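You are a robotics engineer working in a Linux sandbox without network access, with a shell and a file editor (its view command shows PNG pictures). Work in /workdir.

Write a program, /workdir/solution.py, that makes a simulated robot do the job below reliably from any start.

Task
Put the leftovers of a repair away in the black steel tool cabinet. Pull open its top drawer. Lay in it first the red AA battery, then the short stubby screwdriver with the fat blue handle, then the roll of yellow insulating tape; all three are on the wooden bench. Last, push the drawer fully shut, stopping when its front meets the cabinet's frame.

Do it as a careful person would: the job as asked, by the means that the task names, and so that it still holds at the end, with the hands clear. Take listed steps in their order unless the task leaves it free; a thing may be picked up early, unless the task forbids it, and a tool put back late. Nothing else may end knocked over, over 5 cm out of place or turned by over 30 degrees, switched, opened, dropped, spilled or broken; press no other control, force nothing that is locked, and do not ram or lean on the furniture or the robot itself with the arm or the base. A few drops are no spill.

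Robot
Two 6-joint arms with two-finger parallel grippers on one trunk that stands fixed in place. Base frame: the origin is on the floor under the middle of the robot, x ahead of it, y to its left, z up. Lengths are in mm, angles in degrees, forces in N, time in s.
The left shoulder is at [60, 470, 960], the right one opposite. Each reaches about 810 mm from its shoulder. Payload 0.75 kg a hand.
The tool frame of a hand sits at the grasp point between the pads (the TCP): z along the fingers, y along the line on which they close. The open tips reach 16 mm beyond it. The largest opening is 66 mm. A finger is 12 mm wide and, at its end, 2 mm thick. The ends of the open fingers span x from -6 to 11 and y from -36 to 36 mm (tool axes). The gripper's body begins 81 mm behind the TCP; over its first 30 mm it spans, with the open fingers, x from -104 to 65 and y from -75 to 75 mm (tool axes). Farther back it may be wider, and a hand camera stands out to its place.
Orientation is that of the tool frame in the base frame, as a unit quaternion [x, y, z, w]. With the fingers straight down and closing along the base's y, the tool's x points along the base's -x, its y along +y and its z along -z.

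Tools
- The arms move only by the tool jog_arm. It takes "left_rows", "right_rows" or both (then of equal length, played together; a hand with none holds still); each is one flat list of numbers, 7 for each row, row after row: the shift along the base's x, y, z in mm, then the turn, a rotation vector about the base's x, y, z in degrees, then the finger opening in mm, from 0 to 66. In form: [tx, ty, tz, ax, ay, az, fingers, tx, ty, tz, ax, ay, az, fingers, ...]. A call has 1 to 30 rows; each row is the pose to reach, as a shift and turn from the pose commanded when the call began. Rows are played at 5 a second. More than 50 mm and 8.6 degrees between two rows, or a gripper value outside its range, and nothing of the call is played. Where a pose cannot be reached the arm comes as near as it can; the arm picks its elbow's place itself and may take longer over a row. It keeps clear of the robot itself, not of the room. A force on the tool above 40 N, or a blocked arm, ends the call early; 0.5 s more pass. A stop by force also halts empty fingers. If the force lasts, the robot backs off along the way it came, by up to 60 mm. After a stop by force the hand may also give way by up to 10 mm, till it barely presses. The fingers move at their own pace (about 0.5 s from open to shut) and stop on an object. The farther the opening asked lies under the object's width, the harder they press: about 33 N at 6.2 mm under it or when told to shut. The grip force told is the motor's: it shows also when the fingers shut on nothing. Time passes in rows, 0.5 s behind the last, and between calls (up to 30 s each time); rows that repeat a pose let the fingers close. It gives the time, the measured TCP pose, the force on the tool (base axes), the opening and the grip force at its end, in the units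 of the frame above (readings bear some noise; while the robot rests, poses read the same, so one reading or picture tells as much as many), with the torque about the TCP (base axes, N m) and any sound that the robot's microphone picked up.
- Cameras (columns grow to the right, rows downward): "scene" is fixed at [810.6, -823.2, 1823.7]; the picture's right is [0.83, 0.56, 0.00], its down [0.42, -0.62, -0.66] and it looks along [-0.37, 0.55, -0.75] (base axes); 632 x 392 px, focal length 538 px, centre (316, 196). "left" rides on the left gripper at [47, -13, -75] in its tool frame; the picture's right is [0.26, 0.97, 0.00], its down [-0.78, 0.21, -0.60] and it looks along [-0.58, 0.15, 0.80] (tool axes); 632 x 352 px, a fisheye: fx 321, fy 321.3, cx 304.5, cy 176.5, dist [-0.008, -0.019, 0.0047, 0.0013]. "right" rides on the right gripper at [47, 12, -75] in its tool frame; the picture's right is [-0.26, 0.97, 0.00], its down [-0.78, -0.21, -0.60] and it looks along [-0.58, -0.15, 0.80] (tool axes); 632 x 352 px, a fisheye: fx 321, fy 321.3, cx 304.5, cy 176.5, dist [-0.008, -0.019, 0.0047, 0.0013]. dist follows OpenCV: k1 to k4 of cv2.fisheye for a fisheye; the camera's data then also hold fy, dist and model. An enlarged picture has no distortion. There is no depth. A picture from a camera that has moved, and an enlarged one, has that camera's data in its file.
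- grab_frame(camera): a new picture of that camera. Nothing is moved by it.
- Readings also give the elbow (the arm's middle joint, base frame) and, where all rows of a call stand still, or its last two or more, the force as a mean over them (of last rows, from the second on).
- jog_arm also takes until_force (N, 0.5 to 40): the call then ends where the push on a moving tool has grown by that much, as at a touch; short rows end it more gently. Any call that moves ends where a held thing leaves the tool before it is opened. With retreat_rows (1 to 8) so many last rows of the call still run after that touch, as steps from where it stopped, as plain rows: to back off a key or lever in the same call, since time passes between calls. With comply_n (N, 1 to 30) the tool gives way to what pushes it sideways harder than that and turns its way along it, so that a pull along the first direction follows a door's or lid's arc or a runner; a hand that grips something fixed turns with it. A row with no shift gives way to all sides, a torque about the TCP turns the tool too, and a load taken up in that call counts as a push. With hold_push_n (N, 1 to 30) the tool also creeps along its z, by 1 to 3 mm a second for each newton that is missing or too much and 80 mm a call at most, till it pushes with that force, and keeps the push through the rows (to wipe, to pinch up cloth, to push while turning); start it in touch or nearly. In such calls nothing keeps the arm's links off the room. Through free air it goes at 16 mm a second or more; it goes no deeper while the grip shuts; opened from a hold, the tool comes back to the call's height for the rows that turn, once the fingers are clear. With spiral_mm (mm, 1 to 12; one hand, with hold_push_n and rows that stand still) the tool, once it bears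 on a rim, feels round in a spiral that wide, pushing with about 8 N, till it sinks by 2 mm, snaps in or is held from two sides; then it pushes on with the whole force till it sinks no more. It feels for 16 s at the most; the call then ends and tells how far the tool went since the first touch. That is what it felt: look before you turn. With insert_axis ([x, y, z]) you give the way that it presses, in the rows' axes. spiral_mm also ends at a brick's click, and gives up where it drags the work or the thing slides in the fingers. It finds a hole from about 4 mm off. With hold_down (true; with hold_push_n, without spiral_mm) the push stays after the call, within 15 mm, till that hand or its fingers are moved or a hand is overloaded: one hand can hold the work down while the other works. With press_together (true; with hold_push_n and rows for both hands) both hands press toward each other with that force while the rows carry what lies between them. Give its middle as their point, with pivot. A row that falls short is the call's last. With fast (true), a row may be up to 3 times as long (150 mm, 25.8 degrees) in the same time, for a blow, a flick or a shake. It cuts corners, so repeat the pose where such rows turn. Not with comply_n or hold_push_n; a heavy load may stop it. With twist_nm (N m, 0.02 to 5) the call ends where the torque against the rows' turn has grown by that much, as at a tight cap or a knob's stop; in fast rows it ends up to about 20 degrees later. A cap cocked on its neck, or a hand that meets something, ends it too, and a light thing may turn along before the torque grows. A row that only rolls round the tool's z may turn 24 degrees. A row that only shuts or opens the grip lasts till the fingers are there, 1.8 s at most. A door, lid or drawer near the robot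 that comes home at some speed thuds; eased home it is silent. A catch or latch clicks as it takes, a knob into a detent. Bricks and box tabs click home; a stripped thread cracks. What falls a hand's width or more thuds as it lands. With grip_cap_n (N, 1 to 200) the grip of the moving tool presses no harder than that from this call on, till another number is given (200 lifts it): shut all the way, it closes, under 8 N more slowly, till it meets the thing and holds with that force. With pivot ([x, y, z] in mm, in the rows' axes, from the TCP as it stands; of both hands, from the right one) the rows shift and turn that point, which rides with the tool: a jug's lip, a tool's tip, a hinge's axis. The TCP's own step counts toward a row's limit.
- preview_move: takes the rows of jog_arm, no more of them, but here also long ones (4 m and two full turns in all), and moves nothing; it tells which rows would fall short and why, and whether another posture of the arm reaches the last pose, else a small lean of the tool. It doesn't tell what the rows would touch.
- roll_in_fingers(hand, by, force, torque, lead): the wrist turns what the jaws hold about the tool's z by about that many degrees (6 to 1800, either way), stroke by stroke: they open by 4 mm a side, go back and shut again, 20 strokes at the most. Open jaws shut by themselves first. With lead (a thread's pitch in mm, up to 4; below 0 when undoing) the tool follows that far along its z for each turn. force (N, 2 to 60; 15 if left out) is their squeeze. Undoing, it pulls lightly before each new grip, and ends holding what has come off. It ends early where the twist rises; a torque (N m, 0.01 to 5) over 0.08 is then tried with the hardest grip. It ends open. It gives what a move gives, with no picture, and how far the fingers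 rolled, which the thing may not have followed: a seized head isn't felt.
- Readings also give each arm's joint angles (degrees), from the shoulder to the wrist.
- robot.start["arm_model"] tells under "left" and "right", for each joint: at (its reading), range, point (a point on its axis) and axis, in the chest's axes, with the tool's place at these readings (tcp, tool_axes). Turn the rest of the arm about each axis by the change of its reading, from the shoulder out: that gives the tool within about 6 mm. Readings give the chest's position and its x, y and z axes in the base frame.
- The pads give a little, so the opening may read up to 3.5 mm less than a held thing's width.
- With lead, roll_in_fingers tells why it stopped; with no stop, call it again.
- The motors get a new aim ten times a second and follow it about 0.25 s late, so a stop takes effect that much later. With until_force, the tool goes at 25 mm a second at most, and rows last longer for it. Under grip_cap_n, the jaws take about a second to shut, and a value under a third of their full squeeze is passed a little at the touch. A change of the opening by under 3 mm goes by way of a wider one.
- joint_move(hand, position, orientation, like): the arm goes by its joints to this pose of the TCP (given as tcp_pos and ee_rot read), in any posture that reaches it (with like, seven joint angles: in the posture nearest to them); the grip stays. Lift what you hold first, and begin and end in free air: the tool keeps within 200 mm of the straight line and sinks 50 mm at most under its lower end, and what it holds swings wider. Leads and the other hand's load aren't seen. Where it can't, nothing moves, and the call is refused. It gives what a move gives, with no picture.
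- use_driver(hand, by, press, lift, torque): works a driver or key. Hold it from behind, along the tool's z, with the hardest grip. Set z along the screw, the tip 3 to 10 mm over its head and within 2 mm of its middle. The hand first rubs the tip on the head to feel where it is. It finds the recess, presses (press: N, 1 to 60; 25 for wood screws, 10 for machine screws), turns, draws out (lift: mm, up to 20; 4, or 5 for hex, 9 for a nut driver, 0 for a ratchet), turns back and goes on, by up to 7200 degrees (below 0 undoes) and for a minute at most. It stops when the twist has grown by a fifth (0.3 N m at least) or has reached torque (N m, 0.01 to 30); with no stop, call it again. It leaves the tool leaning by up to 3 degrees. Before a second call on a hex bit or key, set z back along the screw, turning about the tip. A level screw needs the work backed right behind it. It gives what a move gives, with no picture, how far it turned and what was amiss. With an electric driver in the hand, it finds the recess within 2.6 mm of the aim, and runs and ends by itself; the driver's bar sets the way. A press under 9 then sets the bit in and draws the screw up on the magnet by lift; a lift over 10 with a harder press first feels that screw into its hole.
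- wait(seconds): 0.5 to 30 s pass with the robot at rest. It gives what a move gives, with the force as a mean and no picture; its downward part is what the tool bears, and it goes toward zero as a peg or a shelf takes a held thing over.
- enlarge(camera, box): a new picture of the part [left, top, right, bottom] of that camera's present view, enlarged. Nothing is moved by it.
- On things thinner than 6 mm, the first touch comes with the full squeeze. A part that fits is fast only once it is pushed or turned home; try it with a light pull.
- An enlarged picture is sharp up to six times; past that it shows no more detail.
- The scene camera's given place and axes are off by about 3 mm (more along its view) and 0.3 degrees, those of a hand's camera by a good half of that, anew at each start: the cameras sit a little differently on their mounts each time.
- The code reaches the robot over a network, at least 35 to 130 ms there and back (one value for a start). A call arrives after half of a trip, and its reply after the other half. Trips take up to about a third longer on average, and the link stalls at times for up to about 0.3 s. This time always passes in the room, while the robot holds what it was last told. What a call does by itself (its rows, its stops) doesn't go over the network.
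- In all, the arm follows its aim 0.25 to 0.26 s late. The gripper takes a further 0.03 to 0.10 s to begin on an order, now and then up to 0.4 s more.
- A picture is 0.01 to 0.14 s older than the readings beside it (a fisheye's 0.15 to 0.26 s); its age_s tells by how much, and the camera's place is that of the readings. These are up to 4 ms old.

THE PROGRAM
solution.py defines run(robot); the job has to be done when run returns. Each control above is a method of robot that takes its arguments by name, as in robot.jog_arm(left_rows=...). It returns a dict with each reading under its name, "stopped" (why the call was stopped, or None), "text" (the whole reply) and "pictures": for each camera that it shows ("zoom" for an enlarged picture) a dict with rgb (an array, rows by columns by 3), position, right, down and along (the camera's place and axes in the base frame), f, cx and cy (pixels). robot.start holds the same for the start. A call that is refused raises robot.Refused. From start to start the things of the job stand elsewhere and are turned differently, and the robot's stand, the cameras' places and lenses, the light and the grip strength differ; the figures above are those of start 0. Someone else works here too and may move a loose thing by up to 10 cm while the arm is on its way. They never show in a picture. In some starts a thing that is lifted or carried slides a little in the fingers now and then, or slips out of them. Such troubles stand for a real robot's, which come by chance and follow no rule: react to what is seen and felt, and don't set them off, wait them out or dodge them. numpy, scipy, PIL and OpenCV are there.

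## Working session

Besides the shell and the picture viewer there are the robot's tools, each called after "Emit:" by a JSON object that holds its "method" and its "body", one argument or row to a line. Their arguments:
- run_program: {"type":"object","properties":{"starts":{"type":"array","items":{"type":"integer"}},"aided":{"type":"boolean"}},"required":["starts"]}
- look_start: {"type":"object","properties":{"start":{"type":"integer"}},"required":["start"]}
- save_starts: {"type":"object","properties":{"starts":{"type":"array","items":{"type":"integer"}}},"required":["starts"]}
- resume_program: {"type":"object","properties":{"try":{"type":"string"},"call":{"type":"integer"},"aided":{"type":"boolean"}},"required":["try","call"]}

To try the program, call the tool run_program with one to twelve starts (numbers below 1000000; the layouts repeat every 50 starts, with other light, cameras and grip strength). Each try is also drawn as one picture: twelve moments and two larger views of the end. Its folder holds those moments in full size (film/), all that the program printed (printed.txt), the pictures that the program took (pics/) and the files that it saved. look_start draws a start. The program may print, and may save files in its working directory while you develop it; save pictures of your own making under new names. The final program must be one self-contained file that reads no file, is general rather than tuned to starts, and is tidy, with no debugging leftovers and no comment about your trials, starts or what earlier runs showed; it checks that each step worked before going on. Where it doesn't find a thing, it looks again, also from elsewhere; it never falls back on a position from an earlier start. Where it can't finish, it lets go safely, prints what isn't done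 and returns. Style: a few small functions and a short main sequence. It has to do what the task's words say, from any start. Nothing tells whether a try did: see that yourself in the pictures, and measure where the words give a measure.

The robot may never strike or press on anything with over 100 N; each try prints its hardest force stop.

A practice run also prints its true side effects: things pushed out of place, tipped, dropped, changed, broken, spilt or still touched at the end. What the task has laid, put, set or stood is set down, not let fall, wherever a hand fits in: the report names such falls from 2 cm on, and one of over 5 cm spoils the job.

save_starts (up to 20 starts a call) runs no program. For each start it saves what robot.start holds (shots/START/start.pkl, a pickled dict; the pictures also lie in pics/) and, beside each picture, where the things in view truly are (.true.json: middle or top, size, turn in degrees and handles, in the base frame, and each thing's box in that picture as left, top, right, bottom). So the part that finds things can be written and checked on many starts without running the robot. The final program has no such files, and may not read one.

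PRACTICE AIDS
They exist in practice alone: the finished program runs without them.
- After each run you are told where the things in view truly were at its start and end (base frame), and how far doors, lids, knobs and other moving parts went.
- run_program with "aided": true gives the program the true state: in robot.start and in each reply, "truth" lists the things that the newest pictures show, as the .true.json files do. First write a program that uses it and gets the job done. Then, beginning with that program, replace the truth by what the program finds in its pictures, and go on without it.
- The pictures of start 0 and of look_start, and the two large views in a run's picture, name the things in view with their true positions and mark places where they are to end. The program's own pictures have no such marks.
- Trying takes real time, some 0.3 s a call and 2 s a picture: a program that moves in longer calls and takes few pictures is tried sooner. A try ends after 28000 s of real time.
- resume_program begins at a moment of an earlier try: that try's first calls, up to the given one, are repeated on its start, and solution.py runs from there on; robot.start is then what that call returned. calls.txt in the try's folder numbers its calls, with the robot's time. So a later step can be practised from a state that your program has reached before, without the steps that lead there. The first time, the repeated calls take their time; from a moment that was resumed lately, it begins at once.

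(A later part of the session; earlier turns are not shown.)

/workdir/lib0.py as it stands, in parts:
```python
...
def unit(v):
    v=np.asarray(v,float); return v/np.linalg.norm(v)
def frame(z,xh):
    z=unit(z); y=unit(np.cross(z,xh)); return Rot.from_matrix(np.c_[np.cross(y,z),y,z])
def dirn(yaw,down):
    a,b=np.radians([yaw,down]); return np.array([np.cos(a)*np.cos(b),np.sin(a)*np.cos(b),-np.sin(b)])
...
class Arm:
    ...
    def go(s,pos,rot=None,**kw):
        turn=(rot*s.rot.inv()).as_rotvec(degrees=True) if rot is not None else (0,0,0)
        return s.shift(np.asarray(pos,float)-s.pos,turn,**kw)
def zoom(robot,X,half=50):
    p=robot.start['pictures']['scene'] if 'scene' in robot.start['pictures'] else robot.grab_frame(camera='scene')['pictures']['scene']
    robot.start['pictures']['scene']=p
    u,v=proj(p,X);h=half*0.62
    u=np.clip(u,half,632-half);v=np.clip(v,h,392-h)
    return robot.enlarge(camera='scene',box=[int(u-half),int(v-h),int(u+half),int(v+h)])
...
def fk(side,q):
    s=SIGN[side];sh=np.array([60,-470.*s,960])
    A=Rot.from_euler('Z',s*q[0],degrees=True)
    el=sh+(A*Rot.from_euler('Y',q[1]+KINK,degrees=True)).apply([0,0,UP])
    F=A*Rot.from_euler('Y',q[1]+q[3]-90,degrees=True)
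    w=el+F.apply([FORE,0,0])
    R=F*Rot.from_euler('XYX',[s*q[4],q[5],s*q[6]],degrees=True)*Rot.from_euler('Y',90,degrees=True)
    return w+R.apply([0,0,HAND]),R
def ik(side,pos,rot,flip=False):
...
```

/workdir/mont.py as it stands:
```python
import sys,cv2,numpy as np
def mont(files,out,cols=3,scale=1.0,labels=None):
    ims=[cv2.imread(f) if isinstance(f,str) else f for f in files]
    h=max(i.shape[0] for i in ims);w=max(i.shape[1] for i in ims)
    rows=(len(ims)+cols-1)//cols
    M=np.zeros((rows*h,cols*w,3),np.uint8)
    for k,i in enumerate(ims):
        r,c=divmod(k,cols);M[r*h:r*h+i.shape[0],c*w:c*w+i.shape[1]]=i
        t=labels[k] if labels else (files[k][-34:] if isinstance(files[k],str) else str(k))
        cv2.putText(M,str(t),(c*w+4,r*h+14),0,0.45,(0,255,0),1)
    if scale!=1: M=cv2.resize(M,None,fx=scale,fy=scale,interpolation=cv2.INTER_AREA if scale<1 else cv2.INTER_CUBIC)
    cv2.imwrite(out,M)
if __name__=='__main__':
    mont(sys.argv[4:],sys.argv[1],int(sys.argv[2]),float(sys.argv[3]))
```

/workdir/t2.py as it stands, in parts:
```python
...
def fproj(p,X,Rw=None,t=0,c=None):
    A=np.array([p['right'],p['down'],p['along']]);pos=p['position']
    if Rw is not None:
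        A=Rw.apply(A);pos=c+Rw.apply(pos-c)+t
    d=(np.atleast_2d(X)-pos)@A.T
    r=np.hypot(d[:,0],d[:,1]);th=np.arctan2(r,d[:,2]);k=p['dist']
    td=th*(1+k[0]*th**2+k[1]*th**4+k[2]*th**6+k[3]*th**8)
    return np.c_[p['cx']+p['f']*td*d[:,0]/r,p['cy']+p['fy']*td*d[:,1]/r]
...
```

Emit:
{"method": "run_program", "body": {
  "starts": [8],
  "aided": true
}}

```text
start 8: the program ran to its end; ended at 14 s after 12 calls; force stops 0; side effects: none; picture: runs/007_start8/film.png
truly, at the start (base frame, mm): top drawer cabinet drawer middle [787.0, -215.0, 751.0], slid to 0.0 (shut 0.0, open 435.0); aa battery middle [444.0, 185.0, 857.0], turned -177.0 degrees; stubby screwdriver middle [635.0, 179.0, 866.0], turned 146.0 degrees; insulating tape middle [633.0, 362.0, 859.0], turned 151.0 degrees; solder sucker plunger middle [748.0, 201.0, 865.0], slid to -0.0 (shut 0.0, open 36.0)
truly, at the end (base frame, mm): top drawer cabinet drawer middle [787.0, -215.0, 751.0], slid to 0.0 (shut 0.0, open 435.0); aa battery middle [444.0, 185.0, 857.0], turned -177.0 degrees; stubby screwdriver middle [635.0, 179.0, 866.0], turned 146.0 degrees; insulating tape middle [633.0, 362.0, 859.0], turned 151.0 degrees; solder sucker plunger middle [748.0, 201.0, 865.0], slid to -0.0 (shut 0.0, open 36.0); joystick carton middle [836.0, 263.0, 866.0], turned -92.0 degrees; tweezers middle [741.0, 532.0, 853.0], turned -90.0 degrees; tweezers leg middle [746.0, 530.0, 853.0], turned to -0.0 degrees (shut 0.0, open 4.0); controller front shell middle [839.0, 388.0, 871.0], turned -90.0 degrees; solder sucker middle [858.0, 217.0, 865.0], turned -82.0 degrees; pry tool middle [766.0, 545.0, 852.0], turned -94.0 degrees; ring forceps middle [861.0, 188.0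, 857.0], turned -90.0 degrees; forceps arm middle [849.0, 169.0, 857.0], turned to 0.0 degrees (shut 0.0, open 32.0); controller chassis middle [883.0, 400.0, 928.0], turned -90.0 degrees; worn joystick module middle [882.0, 250.0, 862.0], turned 156.0 degrees; tilt lock knob middle [914.0, 287.0, 893.0], turned to 0.0 degrees (shut 0.0, open 180.0)
truly, parts that move: top drawer cabinet drawer slides from 0 (shut) to 435 (open) mm: 0 at the start, 0 to 0 on the way, 0 at the end; solder sucker plunger slides from 0 (shut) to 36 (open) mm: -0 at the start, -0 to -0 on the way, -0 at the end; tweezers leg turns from 0 (shut) to 4 (open) degrees: -0 at the start, -0 to -0 on the way, -0 at the end; forceps arm turns from 0 (shut) to 32 (open) degrees: 0 at the start, 0 to 0 on the way, 0 at the end; tilt lock knob turns from 0 (shut) to 180 (open) degrees: 0 at the start, 0 to 0 on the way, 0 at the end
t3.8 jm [520. 300. 960.] [ 19.8  19.2   0.  134.   -1.3 -64.3 -54.2] -> [521.  298.5 958.5] [ 19.9  19.3   0.  133.6  -1.3 -63.5 -54. ] F[ 4.4 -3.   7.2] None
t4.5 left d[-1.   1.5  1.5  0.1 -0.6  0.2 66. ] n1 -> [519.9 300.  959.5] z[ 93.4 -35.5   2.1] F[ 5.  -2.7  6.7] gap65.8 g0.1 q[ 19.9  19.3   0.  133.9  -0.9 -64.4 -54.7] None []
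t5.8 left d[ 0.  0.  0.  0.  0.  0. 66.] n4 -> [519.2 300.4 958.7] z[ 93.5 -35.4   1.9] F[ 4.7 -1.6  5.3] gap65.8 g0.1 q[ 19.9  19.4   0.  134.   -0.9 -64.4 -54.7] None []
t7.6 left d[ 0.  0.  0.  0.  0.  0. 14.] n4 -> [518.9 300.8 958.2] z[ 93.5 -35.5   1.8] F[ 4.6 -3.9  5.7] gap14.2 g0.0 q[ 19.9  19.4   0.  134.1  -1.  -64.4 -54.7] None []
t9.6 jm [520. 300. 960.] [ 19.8  19.2   0.  134.   -1.3 -64.3  35.8] -> [518.5 299.9 956.3] [ 19.8  19.4   0.  134.1  -1.5 -64.1  35.4] F[-2.9  1.4  6.1] None
t10.3 left d[ 1.5  0.1  3.7 -0.5 -0.4  0.1 14. ] n1 -> [518.7 300.2 956.3] z[ 93.3 -36.    1.1] F[-10.1   2.5   3.5] gap14.2 g0.1 q[ 19.8  19.4   0.  134.1  -1.5 -64.1  35.8] None []
t11.9 left d[ 0.  0.  0.  0.  0.  0. 66.] n4 -> [519.  300.1 956.2] z[ 93.2 -36.2   0.9] F[-8.7  1.7  4.1] gap66.0 g0.1 q[ 19.7  19.4   0.  134.   -1.7 -63.9  36.4] None []
t13.8 left d[ 0.  0.  0.  0.  0.  0. 14.] n4 -> [519.9 301.6 956.5] z[ 93.5 -35.4   0.8] F[-4.4  2.1 -0.5] gap13.6 g0.0 q[ 19.7  19.4   0.  134.   -1.1 -63.9  36.3] None []
```

```bash
cd /workdir; d=$(ls -d runs/* | tail -1); python3 mont.py tmp/m.png 2 1 $d/g?.png
```

```text
(no output)
```

View /workdir/tmp/m.png

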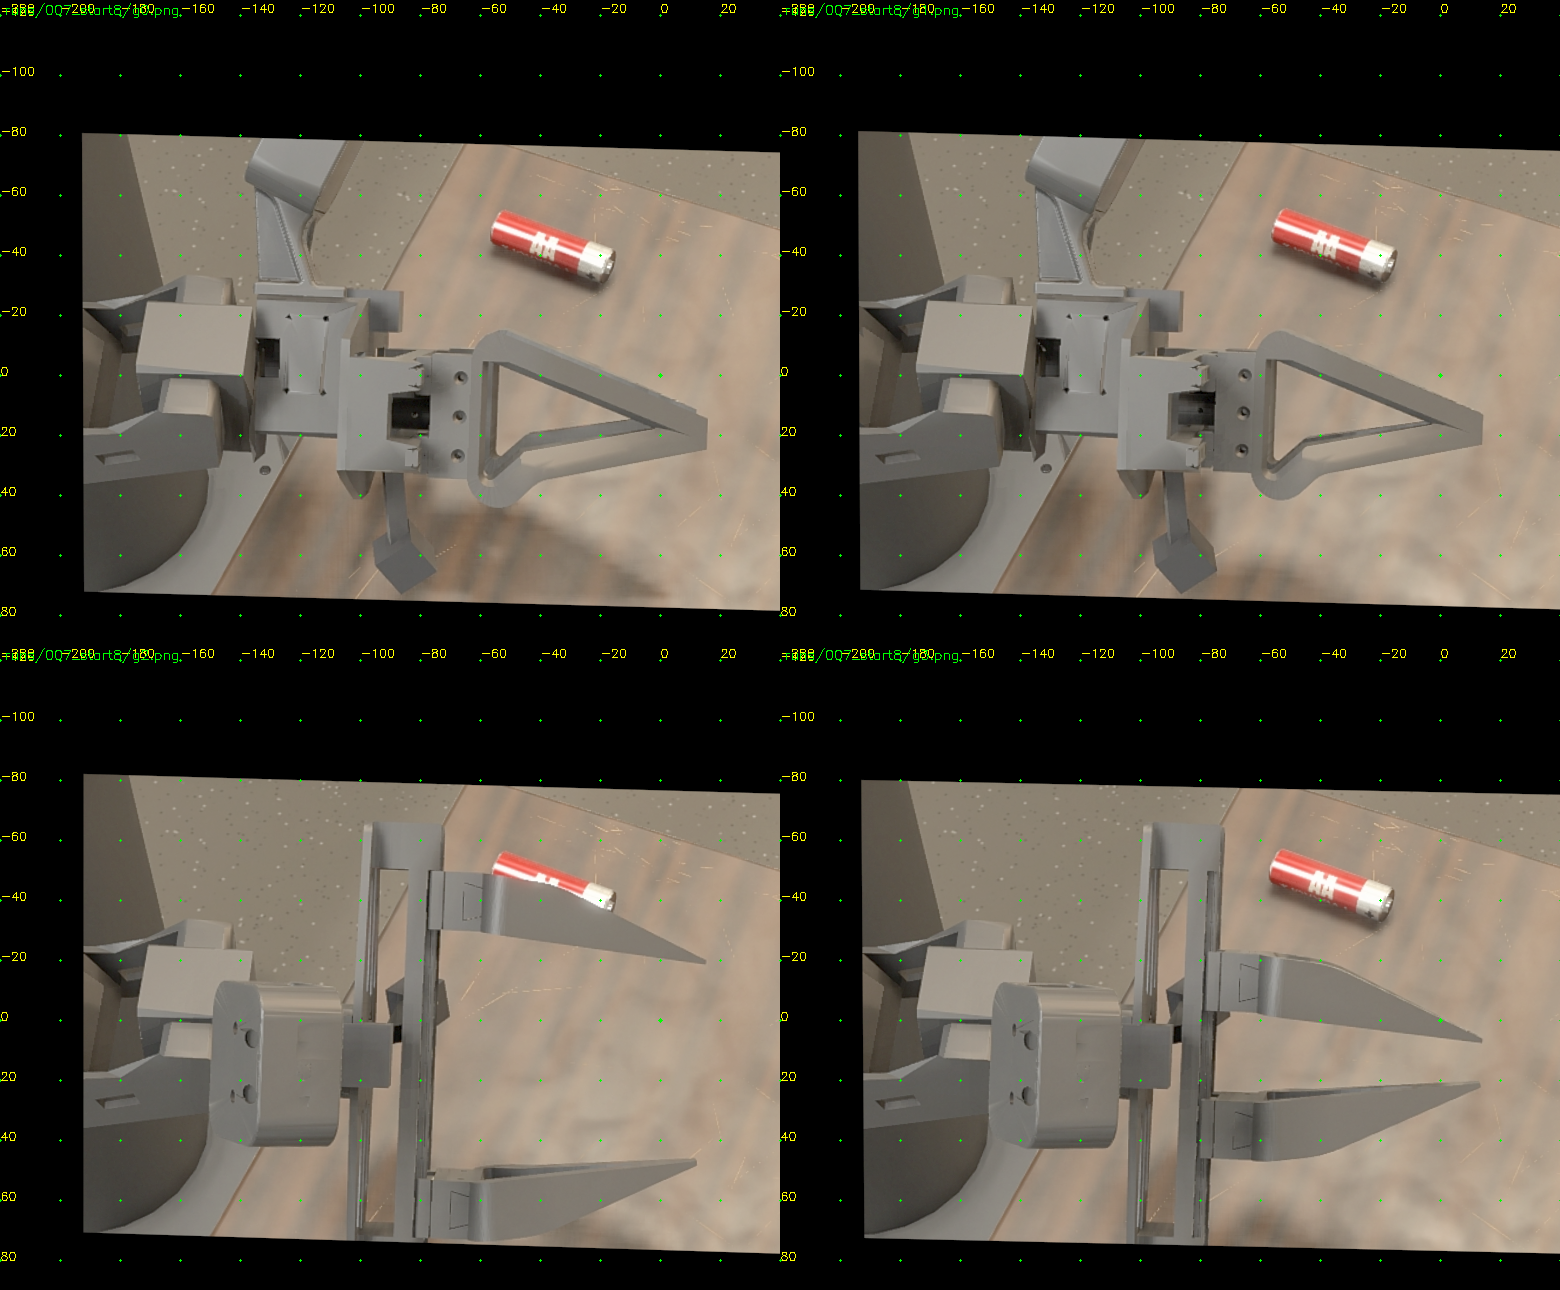

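```bash
cd /workdir; cat lib0.py > solution.py; cat >> solution.py <<'E'
import pickle,io,contextlib
def run(robot):
    T={t['name']:t for t in robot.start['truth']}
    H=np.array(T['top drawer cabinet drawer']['handles'][0])
    L=Arm(robot,'left');out={'truth':T,'scene':[robot.start['pictures']['scene']],'hand':[]}
    names=['aa battery','stubby screwdriver','insulating tape']
    C=np.mean([T[n]['centre'] for n in names],0)
    az=np.degrees(np.arctan2(C[1]-470,C[0]-60))
    with contextlib.redirect_stdout(io.StringIO()):
        out['hand'].append((L.pos,L.rot.as_quat(),L.q,robot.start['pictures']['left']))
        L.go([330,600,1050],frame(dirn(25,90),-dirn(25,0)))
        out['scene'].append(robot.grab_frame(camera='scene')['pictures']['scene'])
        out['scene'].append(zoom(robot,C,110)['pictures']['zoom'])
        for pitch,spin,dist in [(0,0,260),(0,35,260),(0,-30,260),(20,0,240),(35,0,260),(35,15,230),(20,20,300),(-15,10,250),(0,0,260)]:
            rot=Rot.from_euler('ZY',[az+spin,180-pitch],degrees=True)
            P=C-rot.apply([47,-13,-75]+dist*1.15*unit([-.6,.15,.8]))
            if ik('left',P,rot) is None: continue
            L.go(P,rot,hold=2)
            out['hand'].append((L.pos,L.rot.as_quat(),L.q,robot.grab_frame(camera='left')['pictures']['left']))
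    pickle.dump(out,open('data.pkl','wb'))
E
```

```text
(no output)
```

Emit:
{"method": "run_program", "body": {
  "starts": [0,1,2,7,8,14],
  "aided": true
}}

```text
start 0: the program ran to its end; ended at 22 s after 21 calls; force stops 0; side effects: none; picture: runs/008_start0/film.png
truly, at the start (base frame, mm): top drawer cabinet drawer middle [737.0, -315.0, 751.0], slid to 0.0 (shut 0.0, open 435.0); aa battery middle [384.0, 274.0, 857.0], turned -163.0 degrees; stubby screwdriver middle [495.0, 199.0, 866.0], turned -174.0 degrees; insulating tape middle [618.0, 178.0, 859.0], turned 140.0 degrees; solder sucker plunger middle [698.0, 101.0, 865.0], slid to -0.0 (shut 0.0, open 36.0)
truly, at the end (base frame, mm): top drawer cabinet drawer middle [737.0, -315.0, 751.0], slid to 0.0 (shut 0.0, open 435.0); aa battery middle [384.0, 274.0, 857.0], turned -163.0 degrees; stubby screwdriver middle [495.0, 199.0, 866.0], turned -174.0 degrees; insulating tape middle [618.0, 178.0, 859.0], turned 140.0 degrees; solder sucker plunger middle [698.0, 101.0, 865.0], slid to -0.0 (shut 0.0, open 36.0); tweezers middle [691.0, 432.0, 853.0], turned -90.0 degrees; tweezers leg middle [696.0, 430.0, 853.0], turned to -0.0 degrees (shut 0.0, open 4.0); pry tool middle [716.0, 445.0, 852.0], turned -94.0 degrees; solder sucker release button middle [753.0, 109.0, 876.0], slid to -0.0 (shut 0.0, open 2.0); controller front shell middle [789.0, 288.0, 871.0], turned -90.0 degrees; joystick carton middle [786.0, 163.0, 866.0], turned -92.0 degrees
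truly, parts that move: top drawer cabinet drawer slides from 0 (shut) to 435 (open) mm: 0 at the start, 0 to 0 on the way, 0 at the end; solder sucker plunger slides from 0 (shut) to 36 (open) mm: -0 at the start, -0 to -0 on the way, -0 at the end; tweezers leg turns from 0 (shut) to 4 (open) degrees: -0 at the start, -0 to -0 on the way, -0 at the end; solder sucker release button slides from 0 (shut) to 2 (open) mm: -0 at the start, -0 to -0 on the way, -0 at the end

start 1: the program ran to its end; ended at 22 s after 21 calls; force stops 0; side effects: none; picture: runs/008_start1/film.png
truly, at the start (base frame, mm): top drawer cabinet drawer middle [737.0, -215.0, 751.0], slid to 0.0 (shut 0.0, open 435.0); aa battery middle [457.0, 260.0, 857.0], turned 2.0 degrees; stubby screwdriver middle [545.0, 188.0, 866.0], turned -80.0 degrees; insulating tape middle [651.0, 246.0, 859.0], turned -131.0 degrees; solder sucker plunger middle [698.0, 201.0, 865.0], slid to -0.0 (shut 0.0, open 36.0)
truly, at the end (base frame, mm): top drawer cabinet drawer middle [737.0, -215.0, 751.0], slid to 0.0 (shut 0.0, open 435.0); aa battery middle [457.0, 260.0, 857.0], turned 2.0 degrees; stubby screwdriver middle [545.0, 188.0, 866.0], turned -80.0 degrees; insulating tape middle [651.0, 246.0, 859.0], turned -131.0 degrees; solder sucker plunger middle [698.0, 201.0, 865.0], slid to -0.0 (shut 0.0, open 36.0); solder sucker release button middle [753.0, 209.0, 876.0], slid to -0.0 (shut 0.0, open 2.0); joystick carton middle [786.0, 263.0, 866.0], turned -92.0 degrees; solder sucker middle [808.0, 217.0, 865.0], turned -82.0 degrees; ring forceps middle [811.0, 188.0, 857.0], turned -90.0 degrees; controller front shell middle [789.0, 388.0, 871.0], turned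 -90.0 degrees; forceps arm middle [799.0, 169.0, 857.0], turned to 0.0 degrees (shut 0.0, open 32.0); controller chassis middle [833.0, 400.0, 928.0], turned -90.0 degrees
truly, parts that move: top drawer cabinet drawer slides from 0 (shut) to 435 (open) mm: 0 at the start, 0 to 0 on the way, 0 at the end; solder sucker plunger slides from 0 (shut) to 36 (open) mm: -0 at the start, -0 to -0 on the way, -0 at the end; solder sucker release button slides from 0 (shut) to 2 (open) mm: -0 at the start, -0 to -0 on the way, -0 at the end; forceps arm turns from 0 (shut) to 32 (open) degrees: 0 at the start, 0 to 0 on the way, 0 at the end; tilt lock knob turns from 0 (shut) to 180 (open) degrees: 0 at the start, 0 to 0 on the way, 0 at the end; holder cradle turns from 0 (shut) to 40 (open) degrees: -0 at the start, -0 to -0 on the way, -0 at the end; short holder jaw slides from 0 (shut) to 1 (open) mm: 0 at the start, 0 to 0 on the way, 0 at the end; tweezers leg turns from 0 (shut) to 4 (open) degrees: -0 at the start, -0 to -0 on the way, -0 at the end

start 2: the program ran to its end; ended at 18 s after 17 calls; force stops 0; side effects: none; picture: runs/008_start2/film.png
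truly, at the start (base frame, mm): top drawer cabinet drawer middle [837.0, -215.0, 751.0], slid to 0.0 (shut 0.0, open 435.0); aa battery middle [607.0, 331.0, 857.0], turned 141.0 degrees; stubby screwdriver middle [718.0, 277.0, 866.0], turned -122.0 degrees; insulating tape middle [726.0, 169.0, 859.0], turned -58.0 degrees
truly, at the end (base frame, mm): top drawer cabinet drawer middle [837.0, -215.0, 751.0], slid to 0.0 (shut 0.0, open 435.0); aa battery middle [607.0, 331.0, 857.0], turned 141.0 degrees; stubby screwdriver middle [718.0, 277.0, 866.0], turned -122.0 degrees; insulating tape middle [726.0, 169.0, 859.0], turned -58.0 degrees; solder sucker plunger middle [798.0, 201.0, 865.0], slid to -0.0 (shut 0.0, open 36.0); solder sucker release button middle [853.0, 209.0, 876.0], slid to -0.0 (shut 0.0, open 2.0); joystick carton middle [886.0, 263.0, 866.0], turned -92.0 degrees; solder sucker middle [908.0, 217.0, 865.0], turned -82.0 degrees; ring forceps middle [911.0, 188.0, 857.0], turned -90.0 degrees; controller front shell middle [889.0, 388.0, 871.0], turned -90.0 degrees; tweezers middle [791.0, 532.0, 853.0], turned -90.0 degrees; tweezers leg middle [796.0, 530.0, 853.0], turned to -0.0 degrees (shut 0.0, open 4.0); forceps arm middle [899.0, 169.0, 857.0], turned to 0.0 degrees (shut 0.0, open 32.0); controller chassis middle [933.0, 400.0, 928.0], turned -90.0 degrees; tilt lock knob middle [964.0, 287.0, 893.0], turned to 0.0 degrees (shut 0.0, open 180.0); short jaw clamp screw middle [977.0, 293.0, 920.0], turned to 1.5 degrees (shut 0.0, open 63.0)
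truly, parts that move: top drawer cabinet drawer slides from 0 (shut) to 435 (open) mm: 0 at the start, 0 to 0 on the way, 0 at the end; solder sucker plunger slides from 0 (shut) to 36 (open) mm: -0 at the start, -0 to -0 on the way, -0 at the end; solder sucker release button slides from 0 (shut) to 2 (open) mm: -0 at the start, -0 to -0 on the way, -0 at the end; tweezers leg turns from 0 (shut) to 4 (open) degrees: -0 at the start, -0 to -0 on the way, -0 at the end; forceps arm turns from 0 (shut) to 32 (open) degrees: 0 at the start, 0 to 0 on the way, 0 at the end; tilt lock knob turns from 0 (shut) to 180 (open) degrees: 0 at the start, 0 to 0 on the way, 0 at the end; holder cradle turns from 0 (shut) to 40 (open) degrees: -0 at the start, -0 to -0 on the way, -0 at the end; short jaw clamp screw turns from 0 (shut) to 63 (open) degrees: 1.5 at the start, 1.5 to 1.5 on the way, 1.5 at the end

start 7: the program ran to its end; ended at 23 s after 21 calls; force stops 0; side effects: none; picture: runs/008_start7/film.png
truly, at the start (base frame, mm): top drawer cabinet drawer middle [787.0, -165.0, 751.0], slid to 0.0 (shut 0.0, open 435.0); aa battery middle [436.0, 396.0, 857.0], turned 95.0 degrees; stubby screwdriver middle [470.0, 260.0, 866.0], turned -28.0 degrees; insulating tape middle [629.0, 390.0, 859.0], turned -64.0 degrees
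truly, at the end (base frame, mm): top drawer cabinet drawer middle [787.0, -165.0, 751.0], slid to 0.0 (shut 0.0, open 435.0); aa battery middle [436.0, 396.0, 857.0], turned 95.0 degrees; stubby screwdriver middle [470.0, 260.0, 866.0], turned -28.0 degrees; insulating tape middle [629.0, 390.0, 859.0], turned -64.0 degrees; solder sucker plunger middle [748.0, 251.0, 865.0], slid to -0.0 (shut 0.0, open 36.0)
truly, parts that move: top drawer cabinet drawer slides from 0 (shut) to 435 (open) mm: 0 at the start, 0 to 0 on the way, 0 at the end; solder sucker plunger slides from 0 (shut) to 36 (open) mm: -0 at the start, -0 to -0 on the way, -0 at the end; solder sucker release button slides from 0 (shut) to 2 (open) mm: -0 at the start, -0 to -0 on the way, -0 at the end; tweezers leg turns from 0 (shut) to 4 (open) degrees: -0 at the start, -0 to -0 on the way, -0 at the end

start 8: the program ran to its end; ended at 22 s after 21 calls; force stops 1, the hardest at 40 N; side effects: none; picture: runs/008_start8/film.png
truly, at the start (base frame, mm): top drawer cabinet drawer middle [787.0, -215.0, 751.0], slid to 0.0 (shut 0.0, open 435.0); aa battery middle [444.0, 185.0, 857.0], turned -177.0 degrees; stubby screwdriver middle [635.0, 179.0, 866.0], turned 146.0 degrees; insulating tape middle [633.0, 362.0, 859.0], turned 151.0 degrees; solder sucker plunger middle [748.0, 201.0, 865.0], slid to -0.0 (shut 0.0, open 36.0)
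truly, at the end (base frame, mm): top drawer cabinet drawer middle [787.0, -215.0, 751.0], slid to 0.0 (shut 0.0, open 435.0); aa battery middle [444.0, 185.0, 857.0], turned -177.0 degrees; stubby screwdriver middle [635.0, 179.0, 866.0], turned 146.0 degrees; insulating tape middle [633.0, 362.0, 859.0], turned 151.0 degrees; solder sucker plunger middle [748.0, 201.0, 865.0], slid to -0.0 (shut 0.0, open 36.0); joystick carton middle [836.0, 263.0, 866.0], turned -92.0 degrees; tweezers middle [741.0, 532.0, 853.0], turned -90.0 degrees; tweezers leg middle [746.0, 530.0, 853.0], turned to -0.0 degrees (shut 0.0, open 4.0); solder sucker middle [858.0, 217.0, 865.0], turned -82.0 degrees
truly, parts that move: top drawer cabinet drawer slides from 0 (shut) to 435 (open) mm: 0 at the start, 0 to 0 on the way, 0 at the end; solder sucker plunger slides from 0 (shut) to 36 (open) mm: -0 at the start, -0 to -0 on the way, -0 at the end; tweezers leg turns from 0 (shut) to 4 (open) degrees: -0 at the start, -0 to -0 on the way, -0 at the end; forceps arm turns from 0 (shut) to 32 (open) degrees: 0 at the start, 0 to 0 on the way, 0 at the end; tilt lock knob turns from 0 (shut) to 180 (open) degrees: 0 at the start, 0 to 0 on the way, 0 at the end

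start 14: the program ran to its end; ended at 21 s after 19 calls; force stops 0; side effects: none; picture: runs/008_start14/film.png
truly, at the start (base frame, mm): top drawer cabinet drawer middle [737.0, -315.0, 751.0], slid to 0.0 (shut 0.0, open 435.0); aa battery middle [475.0, 94.0, 857.0], turned -36.0 degrees; stubby screwdriver middle [553.0, 208.0, 866.0], turned -146.0 degrees; insulating tape middle [683.0, 168.0, 859.0], turned -9.0 degrees
truly, at the end (base frame, mm): top drawer cabinet drawer middle [737.0, -315.0, 751.0], slid to 0.0 (shut 0.0, open 435.0); aa battery middle [475.0, 94.0, 857.0], turned -36.0 degrees; stubby screwdriver middle [553.0, 208.0, 866.0], turned -146.0 degrees; insulating tape middle [683.0, 168.0, 859.0], turned -9.0 degrees; solder sucker plunger middle [698.0, 101.0, 865.0], slid to -0.0 (shut 0.0, open 36.0); solder sucker release button middle [753.0, 109.0, 876.0], slid to -0.0 (shut 0.0, open 2.0); joystick carton middle [786.0, 163.0, 866.0], turned -92.0 degrees; tweezers middle [691.0, 432.0, 853.0], turned -90.0 degrees; tweezers leg middle [696.0, 430.0, 853.0], turned to -0.0 degrees (shut 0.0, open 4.0); controller front shell middle [789.0, 288.0, 871.0], turned -90.0 degrees; solder sucker middle [808.0, 117.0, 865.0], turned -82.0 degrees; ring forceps middle [811.0, 88.0, 857.0], turned -90.0 degrees; pry tool middle [716.0, 445.0, 852.0], turned -94.0 degrees; forceps arm middle [799.0, 69.0, 857.0], turned to 0.0 degrees (shut 0.0, open 32.0); controller chassis middle [833.0, 300.0, 928.0], turned -90.0 degrees
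truly, parts that move: top drawer cabinet drawer slides from 0 (shut) to 435 (open) mm: 0 at the start, 0 to 0 on the way, 0 at the end; solder sucker plunger slides from 0 (shut) to 36 (open) mm: -0 at the start, -0 to -0 on the way, -0 at the end; solder sucker release button slides from 0 (shut) to 2 (open) mm: -0 at the start, -0 to -0 on the way, -0 at the end; forceps arm turns from 0 (shut) to 32 (open) degrees: 0 at the start, 0 to 0 on the way, 0 at the end; tilt lock knob turns from 0 (shut) to 180 (open) degrees: 0 at the start, 0 to 0 on the way, 0 at the end; short jaw clamp screw turns from 0 (shut) to 63 (open) degrees: 1.5 at the start, 1.5 to 1.5 on the way, 1.5 at the end; short holder jaw slides from 0 (shut) to 1 (open) mm: 0 at the start, 0 to 0 on the way, 0 at the end; holder cradle turns from 0 (shut) to 40 (open) degrees: -0 at the start, -0 to -0 on the way, -0 at the end
```

```bash
cd /workdir; cat > dev.py <<'E'
import json,cv2,numpy as np,pickle,glob
from mont import mont
np.set_printoptions(suppress=True,precision=1,linewidth=200)
def load(f):
    p={k:(np.array(v) if isinstance(v,list) else v) for k,v in json.load(open(f[:-4]+'.json')).items()}
    p['rgb']=cv2.imread(f)[...,::-1].copy();return p
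def truth(s):
    T={}
    for c in ['scene','left','right']:
        for t in json.load(open(f'shots/{s}/pics/000_{c}.true.json'))['things']: T[t['name']]=t
    return T
E
cat > t3.py <<'E'
from dev import *
def flat(p,C,yaw,w=52,h=36,sc=6):
    a=np.radians(yaw);ax=np.array([np.cos(a),np.sin(a),0]);ay=np.cross(p['position']-C,ax);ay/=np.linalg.norm(ay)
    A,B=np.meshgrid(np.arange(-w,w,1/sc),np.arange(-h,h,1/sc))
    X=C+A[...,None]*ax+B[...,None]*ay-p['position'];a=X@p['along']
    im=cv2.remap(p['rgb'][...,::-1].copy(),(p['cx']+p['f']*(X@p['right'])/a).astype('f4'),(p['cy']+p['f']*(X@p['down'])/a).astype('f4'),2)
    for i in range(-50,51,5):
        if i%10==0:cv2.putText(im,str(i),((i+w)*sc,30),0,.4,(0,255,255));cv2.putText(im,str(i),(0,(i+h)*sc),0,.4,(0,255,255))
        for j in range(-35,36,5):cv2.circle(im,((i+w)*sc,(j+h)*sc),1,(0,255,0),-1)
    return im
mont([flat(load('runs/003_start6/pics/003_zoom.png'),np.array([561,231,866]),174),flat(load('runs/003_start6/pics/004_zoom.png'),np.array([675,339,859]),157),flat(load(sorted(glob.glob('runs/007_start8/pics/*zoom.png'))[0]),np.array([444,185,857]),-177)],'tmp/m.png')
E
python3 t3.py
```

```text
(no output)
```

View /workdir/tmp/m.png

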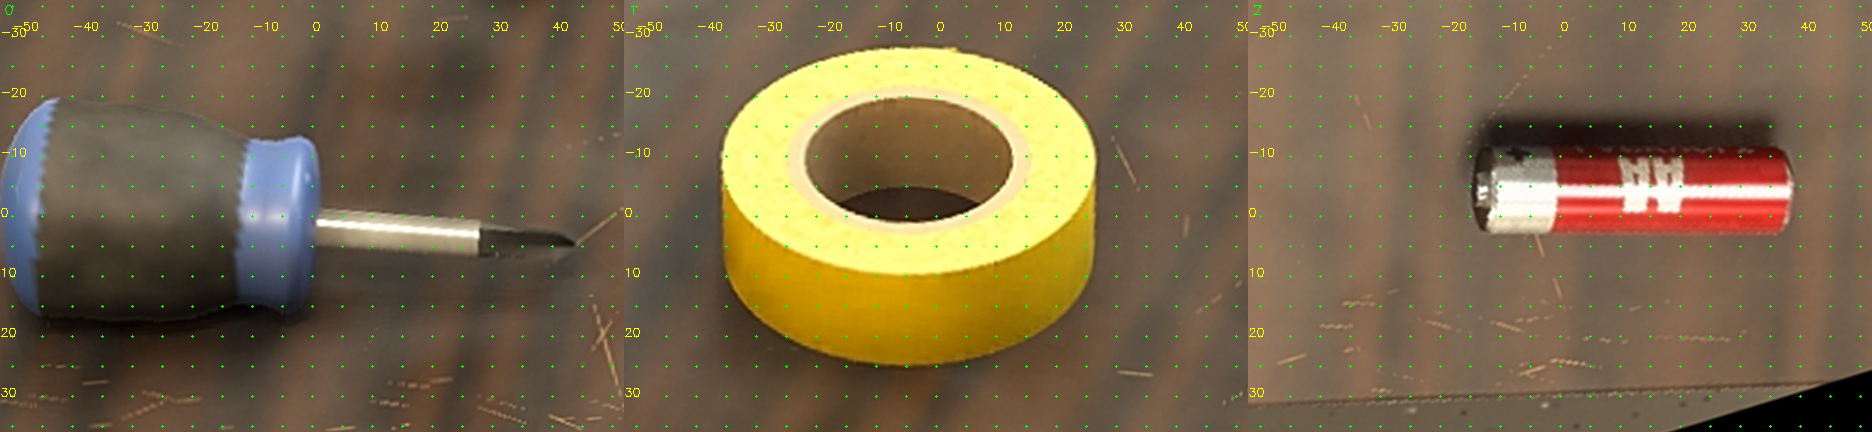

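```bash
cd /workdir; cat > vis0.py <<'E'
import numpy as np,cv2
from scipy.optimize import least_squares
from scipy.spatial.transform import Rotation as Rot
UP=np.array([0,0,1.])
def unit(v): return v/np.linalg.norm(v,axis=-1,keepdims=True)
def lens(pic):
    return np.array([[pic['f'],0,pic['cx']-.5],[0,pic.get('fy',pic['f']),pic['cy']-.5],[0,0,1]])
def axes(pic): return np.array([pic['right'],pic['down'],pic['along']])
def rays(pic,px):
    px=np.asarray(px,float).reshape(-1,1,2)
    xy=cv2.fisheye.undistortPoints(px,lens(pic),np.asarray(pic['dist'])) if 'dist' in pic else cv2.undistortPoints(px,lens(pic),None)
    return unit(np.c_[xy[:,0],np.ones(len(xy))]@axes(pic))
def on_level(pic,r,z):
    return pic['position']+r*((z-pic['position'][2])/np.minimum(r[...,2:],-1e-3))
def red(r,g,b): return (r>1.75*g)&(r>1.6*b)&(r-g>35)&(g-b<.2*(r-b))
def blue(r,g,b): return (b>1.25*r)&(b>1.15*g)&(b-r>15)&(g-r<.5*(b-r))
def yellow(r,g,b): return (g>50)&((g-b)/g-abs(r-g)/np.maximum(r,g)>.19)
ITEMS={'aa battery':dict(colour=red,rings=[(-25,7.1,0),(13,7.1,0)],height=7,lying=True,link=30,tilt=0),
'stubby screwdriver':dict(colour=blue,rings=[(-20,5,-80),(-17.5,12,-55),(-12,17.3,-30),(20,13.8,0),(29,14,20),(31,11,85)],height=17,lying=True,link=62,tilt=4),
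'insulating tape':dict(colour=yellow,rings=[(-9.5,31,0),(9.5,31,90)],height=9.5,lying=False,link=45,tilt=-90)}
def skin(item):
    a=np.linspace(0,2*np.pi,72,endpoint=False);c=np.c_[0*a,np.cos(a),np.sin(a)];x=np.array([1.,0,0])
    R=Rot.from_euler('y',item['tilt'],degrees=True)
    return R.apply(np.vstack([s*x+r*c for s,r,n in item['rings']])),R.apply(np.vstack([np.sin(np.radians(n))*x+np.cos(np.radians(n))*c for s,r,n in item['rings']]))
def fit(pic,outline,item,z,sz=8):
    eye=pic['position'];view=unit(outline.mean(0));guess=on_level(pic,view,z);far=np.linalg.norm(guess-eye)
    u=unit(np.cross(view,pic['down']));a=np.linspace(0,2*np.pi,24,endpoint=False)
    D=np.outer(u,np.cos(a))+np.outer(np.cross(view,u),np.sin(a))
    ext=lambda d:far*((d@D)/(d@view)[:,None]).max(0)
    seen=ext(outline);P,N=skin(item)
    def res(v):
        R=Rot.from_euler('z',v[3],degrees=True);d=R.apply(P)+v[:3]-eye
        back=np.maximum(0,(R.apply(N)*unit(d)).sum(1))
        m=(far*(d@D)/(d@view)[:,None]-40*back[:,None]).max(0)
        return np.r_[m+v[4]*far/pic['f']-seen,1.5*(v[2]-z)/sz,v[4]*1.5]
    best=min((least_squares(res,np.r_[guess,y,0],max_nfev=25) for y in (range(0,360,60) if item['lying'] else [0])),key=lambda r:r.cost)
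    return best.x,np.sqrt(2*best.cost/24)
def detect(pic,item,z,ok,sz=8):
    m=item['colour'](*np.moveaxis(cv2.GaussianBlur(pic['rgb'].astype('f4'),(3,3),.6)+1,2,0)).astype('u1')
    z=z+item['height'];B=[]
    for c in cv2.findContours(m,cv2.RETR_EXTERNAL,cv2.CHAIN_APPROX_NONE)[0]:
        if len(c)<5: continue
        r=rays(pic,c);g=on_level(pic,r.mean(0),z)
        area=(cv2.contourArea(c)+len(c)/2)*(np.linalg.norm(g-pic['position'])/pic['f'])**2
        if area>12 and ok(g):B.append((r,g))
    G={tuple(i for i,b in enumerate(B) if np.linalg.norm(b[1]-a[1])<item['link']) for a in B}
    return sorted([fit(pic,np.vstack([B[i][0] for i in g]),item,z,sz) for g in G],key=lambda f:f[1]),m
E
cat > t4.py <<'E'
from dev import *
from vis0 import *
import time
res={};ims=[]
for f in sorted(glob.glob('runs/008*/data.pkl')):
    D=pickle.load(open(f,'rb'));T=D['truth'];H=np.array(T['top drawer cabinet drawer']['handles'][0])
    ok=lambda g:-230<g[0]-H[0]<190 and 320<g[1]-H[1]<720
    print(f);res[f]=[]
    for k,p in enumerate(D['scene'][1:]+[h[3] for h in D['hand']]):
        o='';row=[];im=p['rgb'][...,::-1].copy()
        for n,it in ITEMS.items():
            F,m=detect(p,it,850,ok,8 if k<2 else 40);t=np.array(T[n].get('handles',[T[n]['centre']])[0])
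            cv2.drawContours(im,cv2.findContours(m,cv2.RETR_LIST,1)[0],-1,{'a':(255,255,0),'s':(0,255,0),'i':(255,0,255)}[n[0]],1)
            row.append(F[0] if F else None)
            o+=f"| {F[0][0][:3]-t} {(F[0][0][3]-T[n]['yaw']+180)%360-180 if it['lying'] else 0:.0f} e{F[0][1]:.1f} {[round(float(x[1]),1) for x in F[1:]]}" if F else '| none'
        if k<2 or (k<7 and 'start8' in f):print(k,o)
        if k>=2:res[f].append(row)
        if k==3:ims.append(im)
pickle.dump(res,open('tmp/fits.pkl','wb'));mont(ims,'tmp/m.png')
E
time python3 t4.py
```

```text
runs/008_start0/data.pkl
0 | [-11.2   6.1  -1.3] 10 e1.4 []| [ 1.2 10.3  2.1] -1 e1.1 []| [1.3 9.9 0.5] 0 e0.8 []
1 | [-13.3  10.3  -0.9] 0 e0.4 []| [0.8 9.9 1.2] -0 e0.7 []| [1.  8.5 2.5] 0 e0.4 []
runs/008_start1/data.pkl
0 | [ 4.7 -5.3 -2.9] 1 e0.9 []| [-2.  -3.1  2.4] 1 e0.8 []| [-2.  -4.3  1.4] 0 e0.3 []
1 | [ 5.4 -6.  -3. ] 0 e0.5 []| [-1.2 -2.9  2.9] 0 e0.5 []| [-1.2 -3.8  2.6] 0 e0.3 []
runs/008_start14/data.pkl
0 | [-12.4  -3.9  -1.4] 179 e0.6 []| [-7.7 -1.4  2.1] -2 e0.8 []| [-8.7 -3.6  1.4] 0 e0.6 []
1 | [ -2.7 -11.   -1.6] -1 e0.4 []| [-7.6 -1.5  1.8] -1 e0.5 []| [-8.  -3.7  2.5] 0 e0.3 []
runs/008_start2/data.pkl
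0 | [-8.8  7.7 -1.9] -11 e1.5 []| [ -7.6 -22.7  -4.8] -107 e2.2 []| [ 3.  -1.6  0.8] 0 e0.8 []
1 | [ 1.4  1.2 -2.2] 179 e0.6 []| [ 3.  -1.2  1.1] 2 e0.9 []| [ 3.  -2.4  1.5] 0 e0.3 []
runs/008_start7/data.pkl
0 | [-6.8 -2.4 -1.4] -180 e0.9 []| [-8.5  3.7  2.2] 4 e2.3 []| [-6.5  0.1  0.9] 0 e0.8 []
1 | [-7.2 10.4 -0.8] -0 e0.3 []| [-7.   1.6  0.9] -1 e0.7 []| [-6.5  0.7  1.6] 0 e0.4 []
runs/008_start8/data.pkl
0 | [-24.1   2.4  -3. ] 1 e0.9 []| [-26.5  21.8  -8.3] 97 e2.3 []| [-9.8  6.1  1.7] 0 e0.7 []
1 | [-23.8   2.7  -2.2] 0 e0.4 []| [-9.7  5.5  0.4] -5 e0.5 []| [-15.  -21.4 -27. ] 0 e6.3 []
2 | [ -2.4 -14.6 -10.5] -2 e0.3 []| [ 175.1  -41.2 -145.8] 88 e1.7 []| [ -7.1 -24.9  23.5] 0 e0.6 []
3 | [ -2.  -26.1 -42.7] -1 e0.7 []| [ 150.1  -69.9 -138.4] 96 e1.7 []| [ 271.2   30.6 -171.2] 0 e3.2 [5.0]
4 | [ -2.6 -10.  -16.7] -3 e0.7 []| [ 128.6   -8.5 -132.9] -110 e1.4 []| [ -1.2 -26.6  17.7] 0 e0.7 [1.3, 2.1]
5 | none| [ 119.9 -116.2 -137.7] 93 e1.4 []| [ 362.5  -42.2 -289.2] 0 e3.3 [4.9]
6 | [ 25.3 -71.8 -72.1] -15 e1.2 []| [ 218.2 -108.6  -97.8] 98 e1.4 []| [ 712.    82.8 -247.8] 0 e2.8 [5.1]
real	0m6.709s
user	0m6.753s
sys	0m0.170s
```

View /workdir/tmp/m.png

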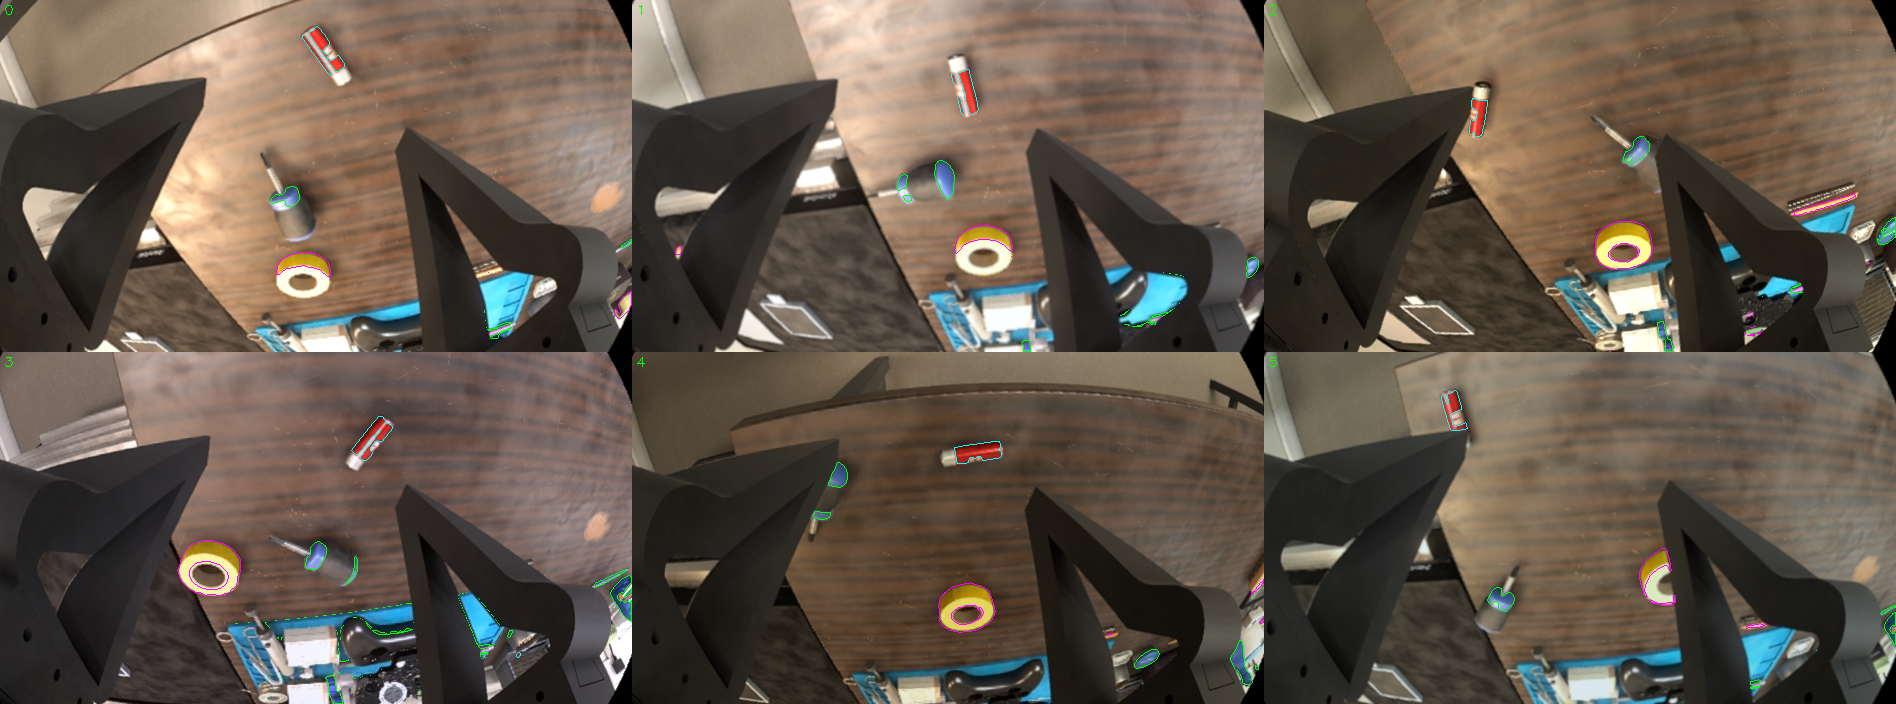

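```bash
cd /workdir; cat > t5.py <<'E'
from dev import *
from vis0 import *
import vis0
from lib0 import fk
def yellow(r,g,b): return (g>50)&((g-b)/g-abs(r-g)/np.maximum(r,g)>.19)|((g>185)&(g>.94*r)&(g>1.03*b))
ITEMS['insulating tape']['colour']=yellow
def bearing(p,n,T):
    it=ITEMS[n];t=np.array(T[n].get('handles',[T[n]['centre']])[0]);yaw=T[n]['yaw']+(180 if n[0]=='a' else 0)
    m=it['colour'](*np.moveaxis(cv2.GaussianBlur(p['rgb'].astype('f4'),(3,3),.6)+1,2,0)).astype('u1')
    O=[rays(p,c) for c in cv2.findContours(m,0,1)[0] if len(c)>8]
    O=[r for r in O if np.linalg.norm(on_level(p,r.mean(0),t[2])-t)<70]
    if not O:return
    o=np.vstack(O);eye=p['position'];view=unit(o.mean(0));far=np.linalg.norm(t-eye)
    u=unit(np.cross(view,p['down']));w=np.cross(view,u);a=np.linspace(0,2*np.pi,24,endpoint=False)
    D=np.outer(u,np.cos(a))+np.outer(w,np.sin(a));seen=far*((o@D)/(o@view)[:,None]).max(0);P,N=skin(it)
    def res(v):
        R=Rot.from_euler('z',yaw+v[2],degrees=True);d=R.apply(P)+far*view+v[0]*u+v[1]*w
        back=np.maximum(0,(R.apply(N)*unit(d)).sum(1))
        return np.r_[(far*(d@D)/(d@view)[:,None]-40*back[:,None]).max(0)+v[3]-seen,v[2]/3]
    r=least_squares(res,np.zeros(4))
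    if np.sqrt(r.cost/12)<1.0 and abs(r.x[3])<2:return unit(far*view+r.x[0]*u+r.x[1]*w),t
for f in sorted(glob.glob('runs/008*/data.pkl')):
    D=pickle.load(open(f,'rb'));T=D['truth'];obs=[]
    for k,(pos,qt,q,p) in enumerate(D['hand']):
        for n in ITEMS:
            b=bearing(p,n,T)
            if b:obs.append((k,q,p['position'],*b))
    def res(v,pri=[1,1,1,.2,.2,.2]):
        out=[]
        for k,q,eye,b,t in obs:
            p0,r0=fk('left',q);p1,r1=fk('left',q+np.insert(v[:6],2,0));W=r1*r0.inv()
            out.append(np.degrees(np.cross(W.apply(b),unit(t-p1-W.apply(eye-p0)))))
        return np.r_[np.ravel(out),v[:6]*.3*pri]
    r=least_squares(res,np.zeros(6),loss='soft_l1',f_scale=.4)
    e0=np.linalg.norm(res(np.zeros(6))[:-6].reshape(-1,3),axis=1);e=np.linalg.norm(r.fun[:-6].reshape(-1,3),axis=1)
    q=D['hand'][1][2]
    print(f,len(obs),'dq',r.x,'tcp',fk('left',q+np.insert(r.x,2,0))[0]-fk('left',q)[0],'before',np.median(e0).round(2),'after',np.median(e).round(2))
    print('   ',' '.join(f'{o[0]}:{x:.1f}' for o,x in zip(obs,e)))
E
python3 t5.py
```

```text
runs/008_start0/data.pkl 18 dq [-1.5 -0.1  0.2  2.   1.4 -4.9] tcp [-3.1  5.4  0.3] before 2.33 after 0.29
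    0:0.4 0:0.2 1:0.3 1:0.1 2:0.3 2:0.1 3:0.7 3:0.3 4:0.1 4:0.3 5:0.5 6:0.1 7:0.4 7:0.3 8:0.3 8:0.2 9:0.3 9:0.1
runs/008_start1/data.pkl 25 dq [-1.8 -0.8  0.8  4.8 -0.6 -5. ] tcp [-3.1 -2.5  2.4] before 4.19 after 0.28
    0:0.4 0:0.2 0:0.1 1:0.2 1:0.3 1:0.1 2:0.3 2:0.2 2:0.2 3:0.4 3:0.4 4:0.1 4:0.5 4:0.2 5:0.3 5:0.2 6:0.6 7:0.5 7:0.2 8:0.4 8:0.3 8:0.4 9:0.3 9:0.3 9:0.1
runs/008_start14/data.pkl 9 dq [ 0.1 -0.6  0.5  1.9 -1.6 -4. ] tcp [-1.3 -7.9  2.6] before 4.11 after 0.23
    1:0.2 1:0.2 2:0.5 2:0.1 3:0.2 5:0.6 6:0.2 7:0.2 8:0.2
runs/008_start2/data.pkl 14 dq [ 1.6  0.   0.3 -4.3 -0.2 -0.7] tcp [ 0.1  0.2 -1.1] before 2.4 after 0.18
    0:0.0 1:0.2 1:0.3 1:0.1 2:0.2 2:0.2 2:0.2 3:0.2 4:0.2 5:0.1 6:0.2 6:0.2 7:0.2 7:0.1
runs/008_start7/data.pkl 14 dq [ 1.4  0.6 -0.3 -3.7  0.7 -1.9] tcp [ 1.   4.3 -1.9] before 2.62 after 0.2
    0:0.2 1:0.2 2:0.0 2:0.4 2:0.2 3:0.4 3:0.3 4:0.4 6:0.2 7:0.1 7:0.3 8:0.2 8:0.1 9:0.2
runs/008_start8/data.pkl 5 dq [-1.2  0.4 -0.5  0.7  2.3  0.4] tcp [-2.2  8.6 -0.4] before 3.88 after 0.28
    0:0.3 2:0.3 5:0.3 6:0.2 7:0.3
```

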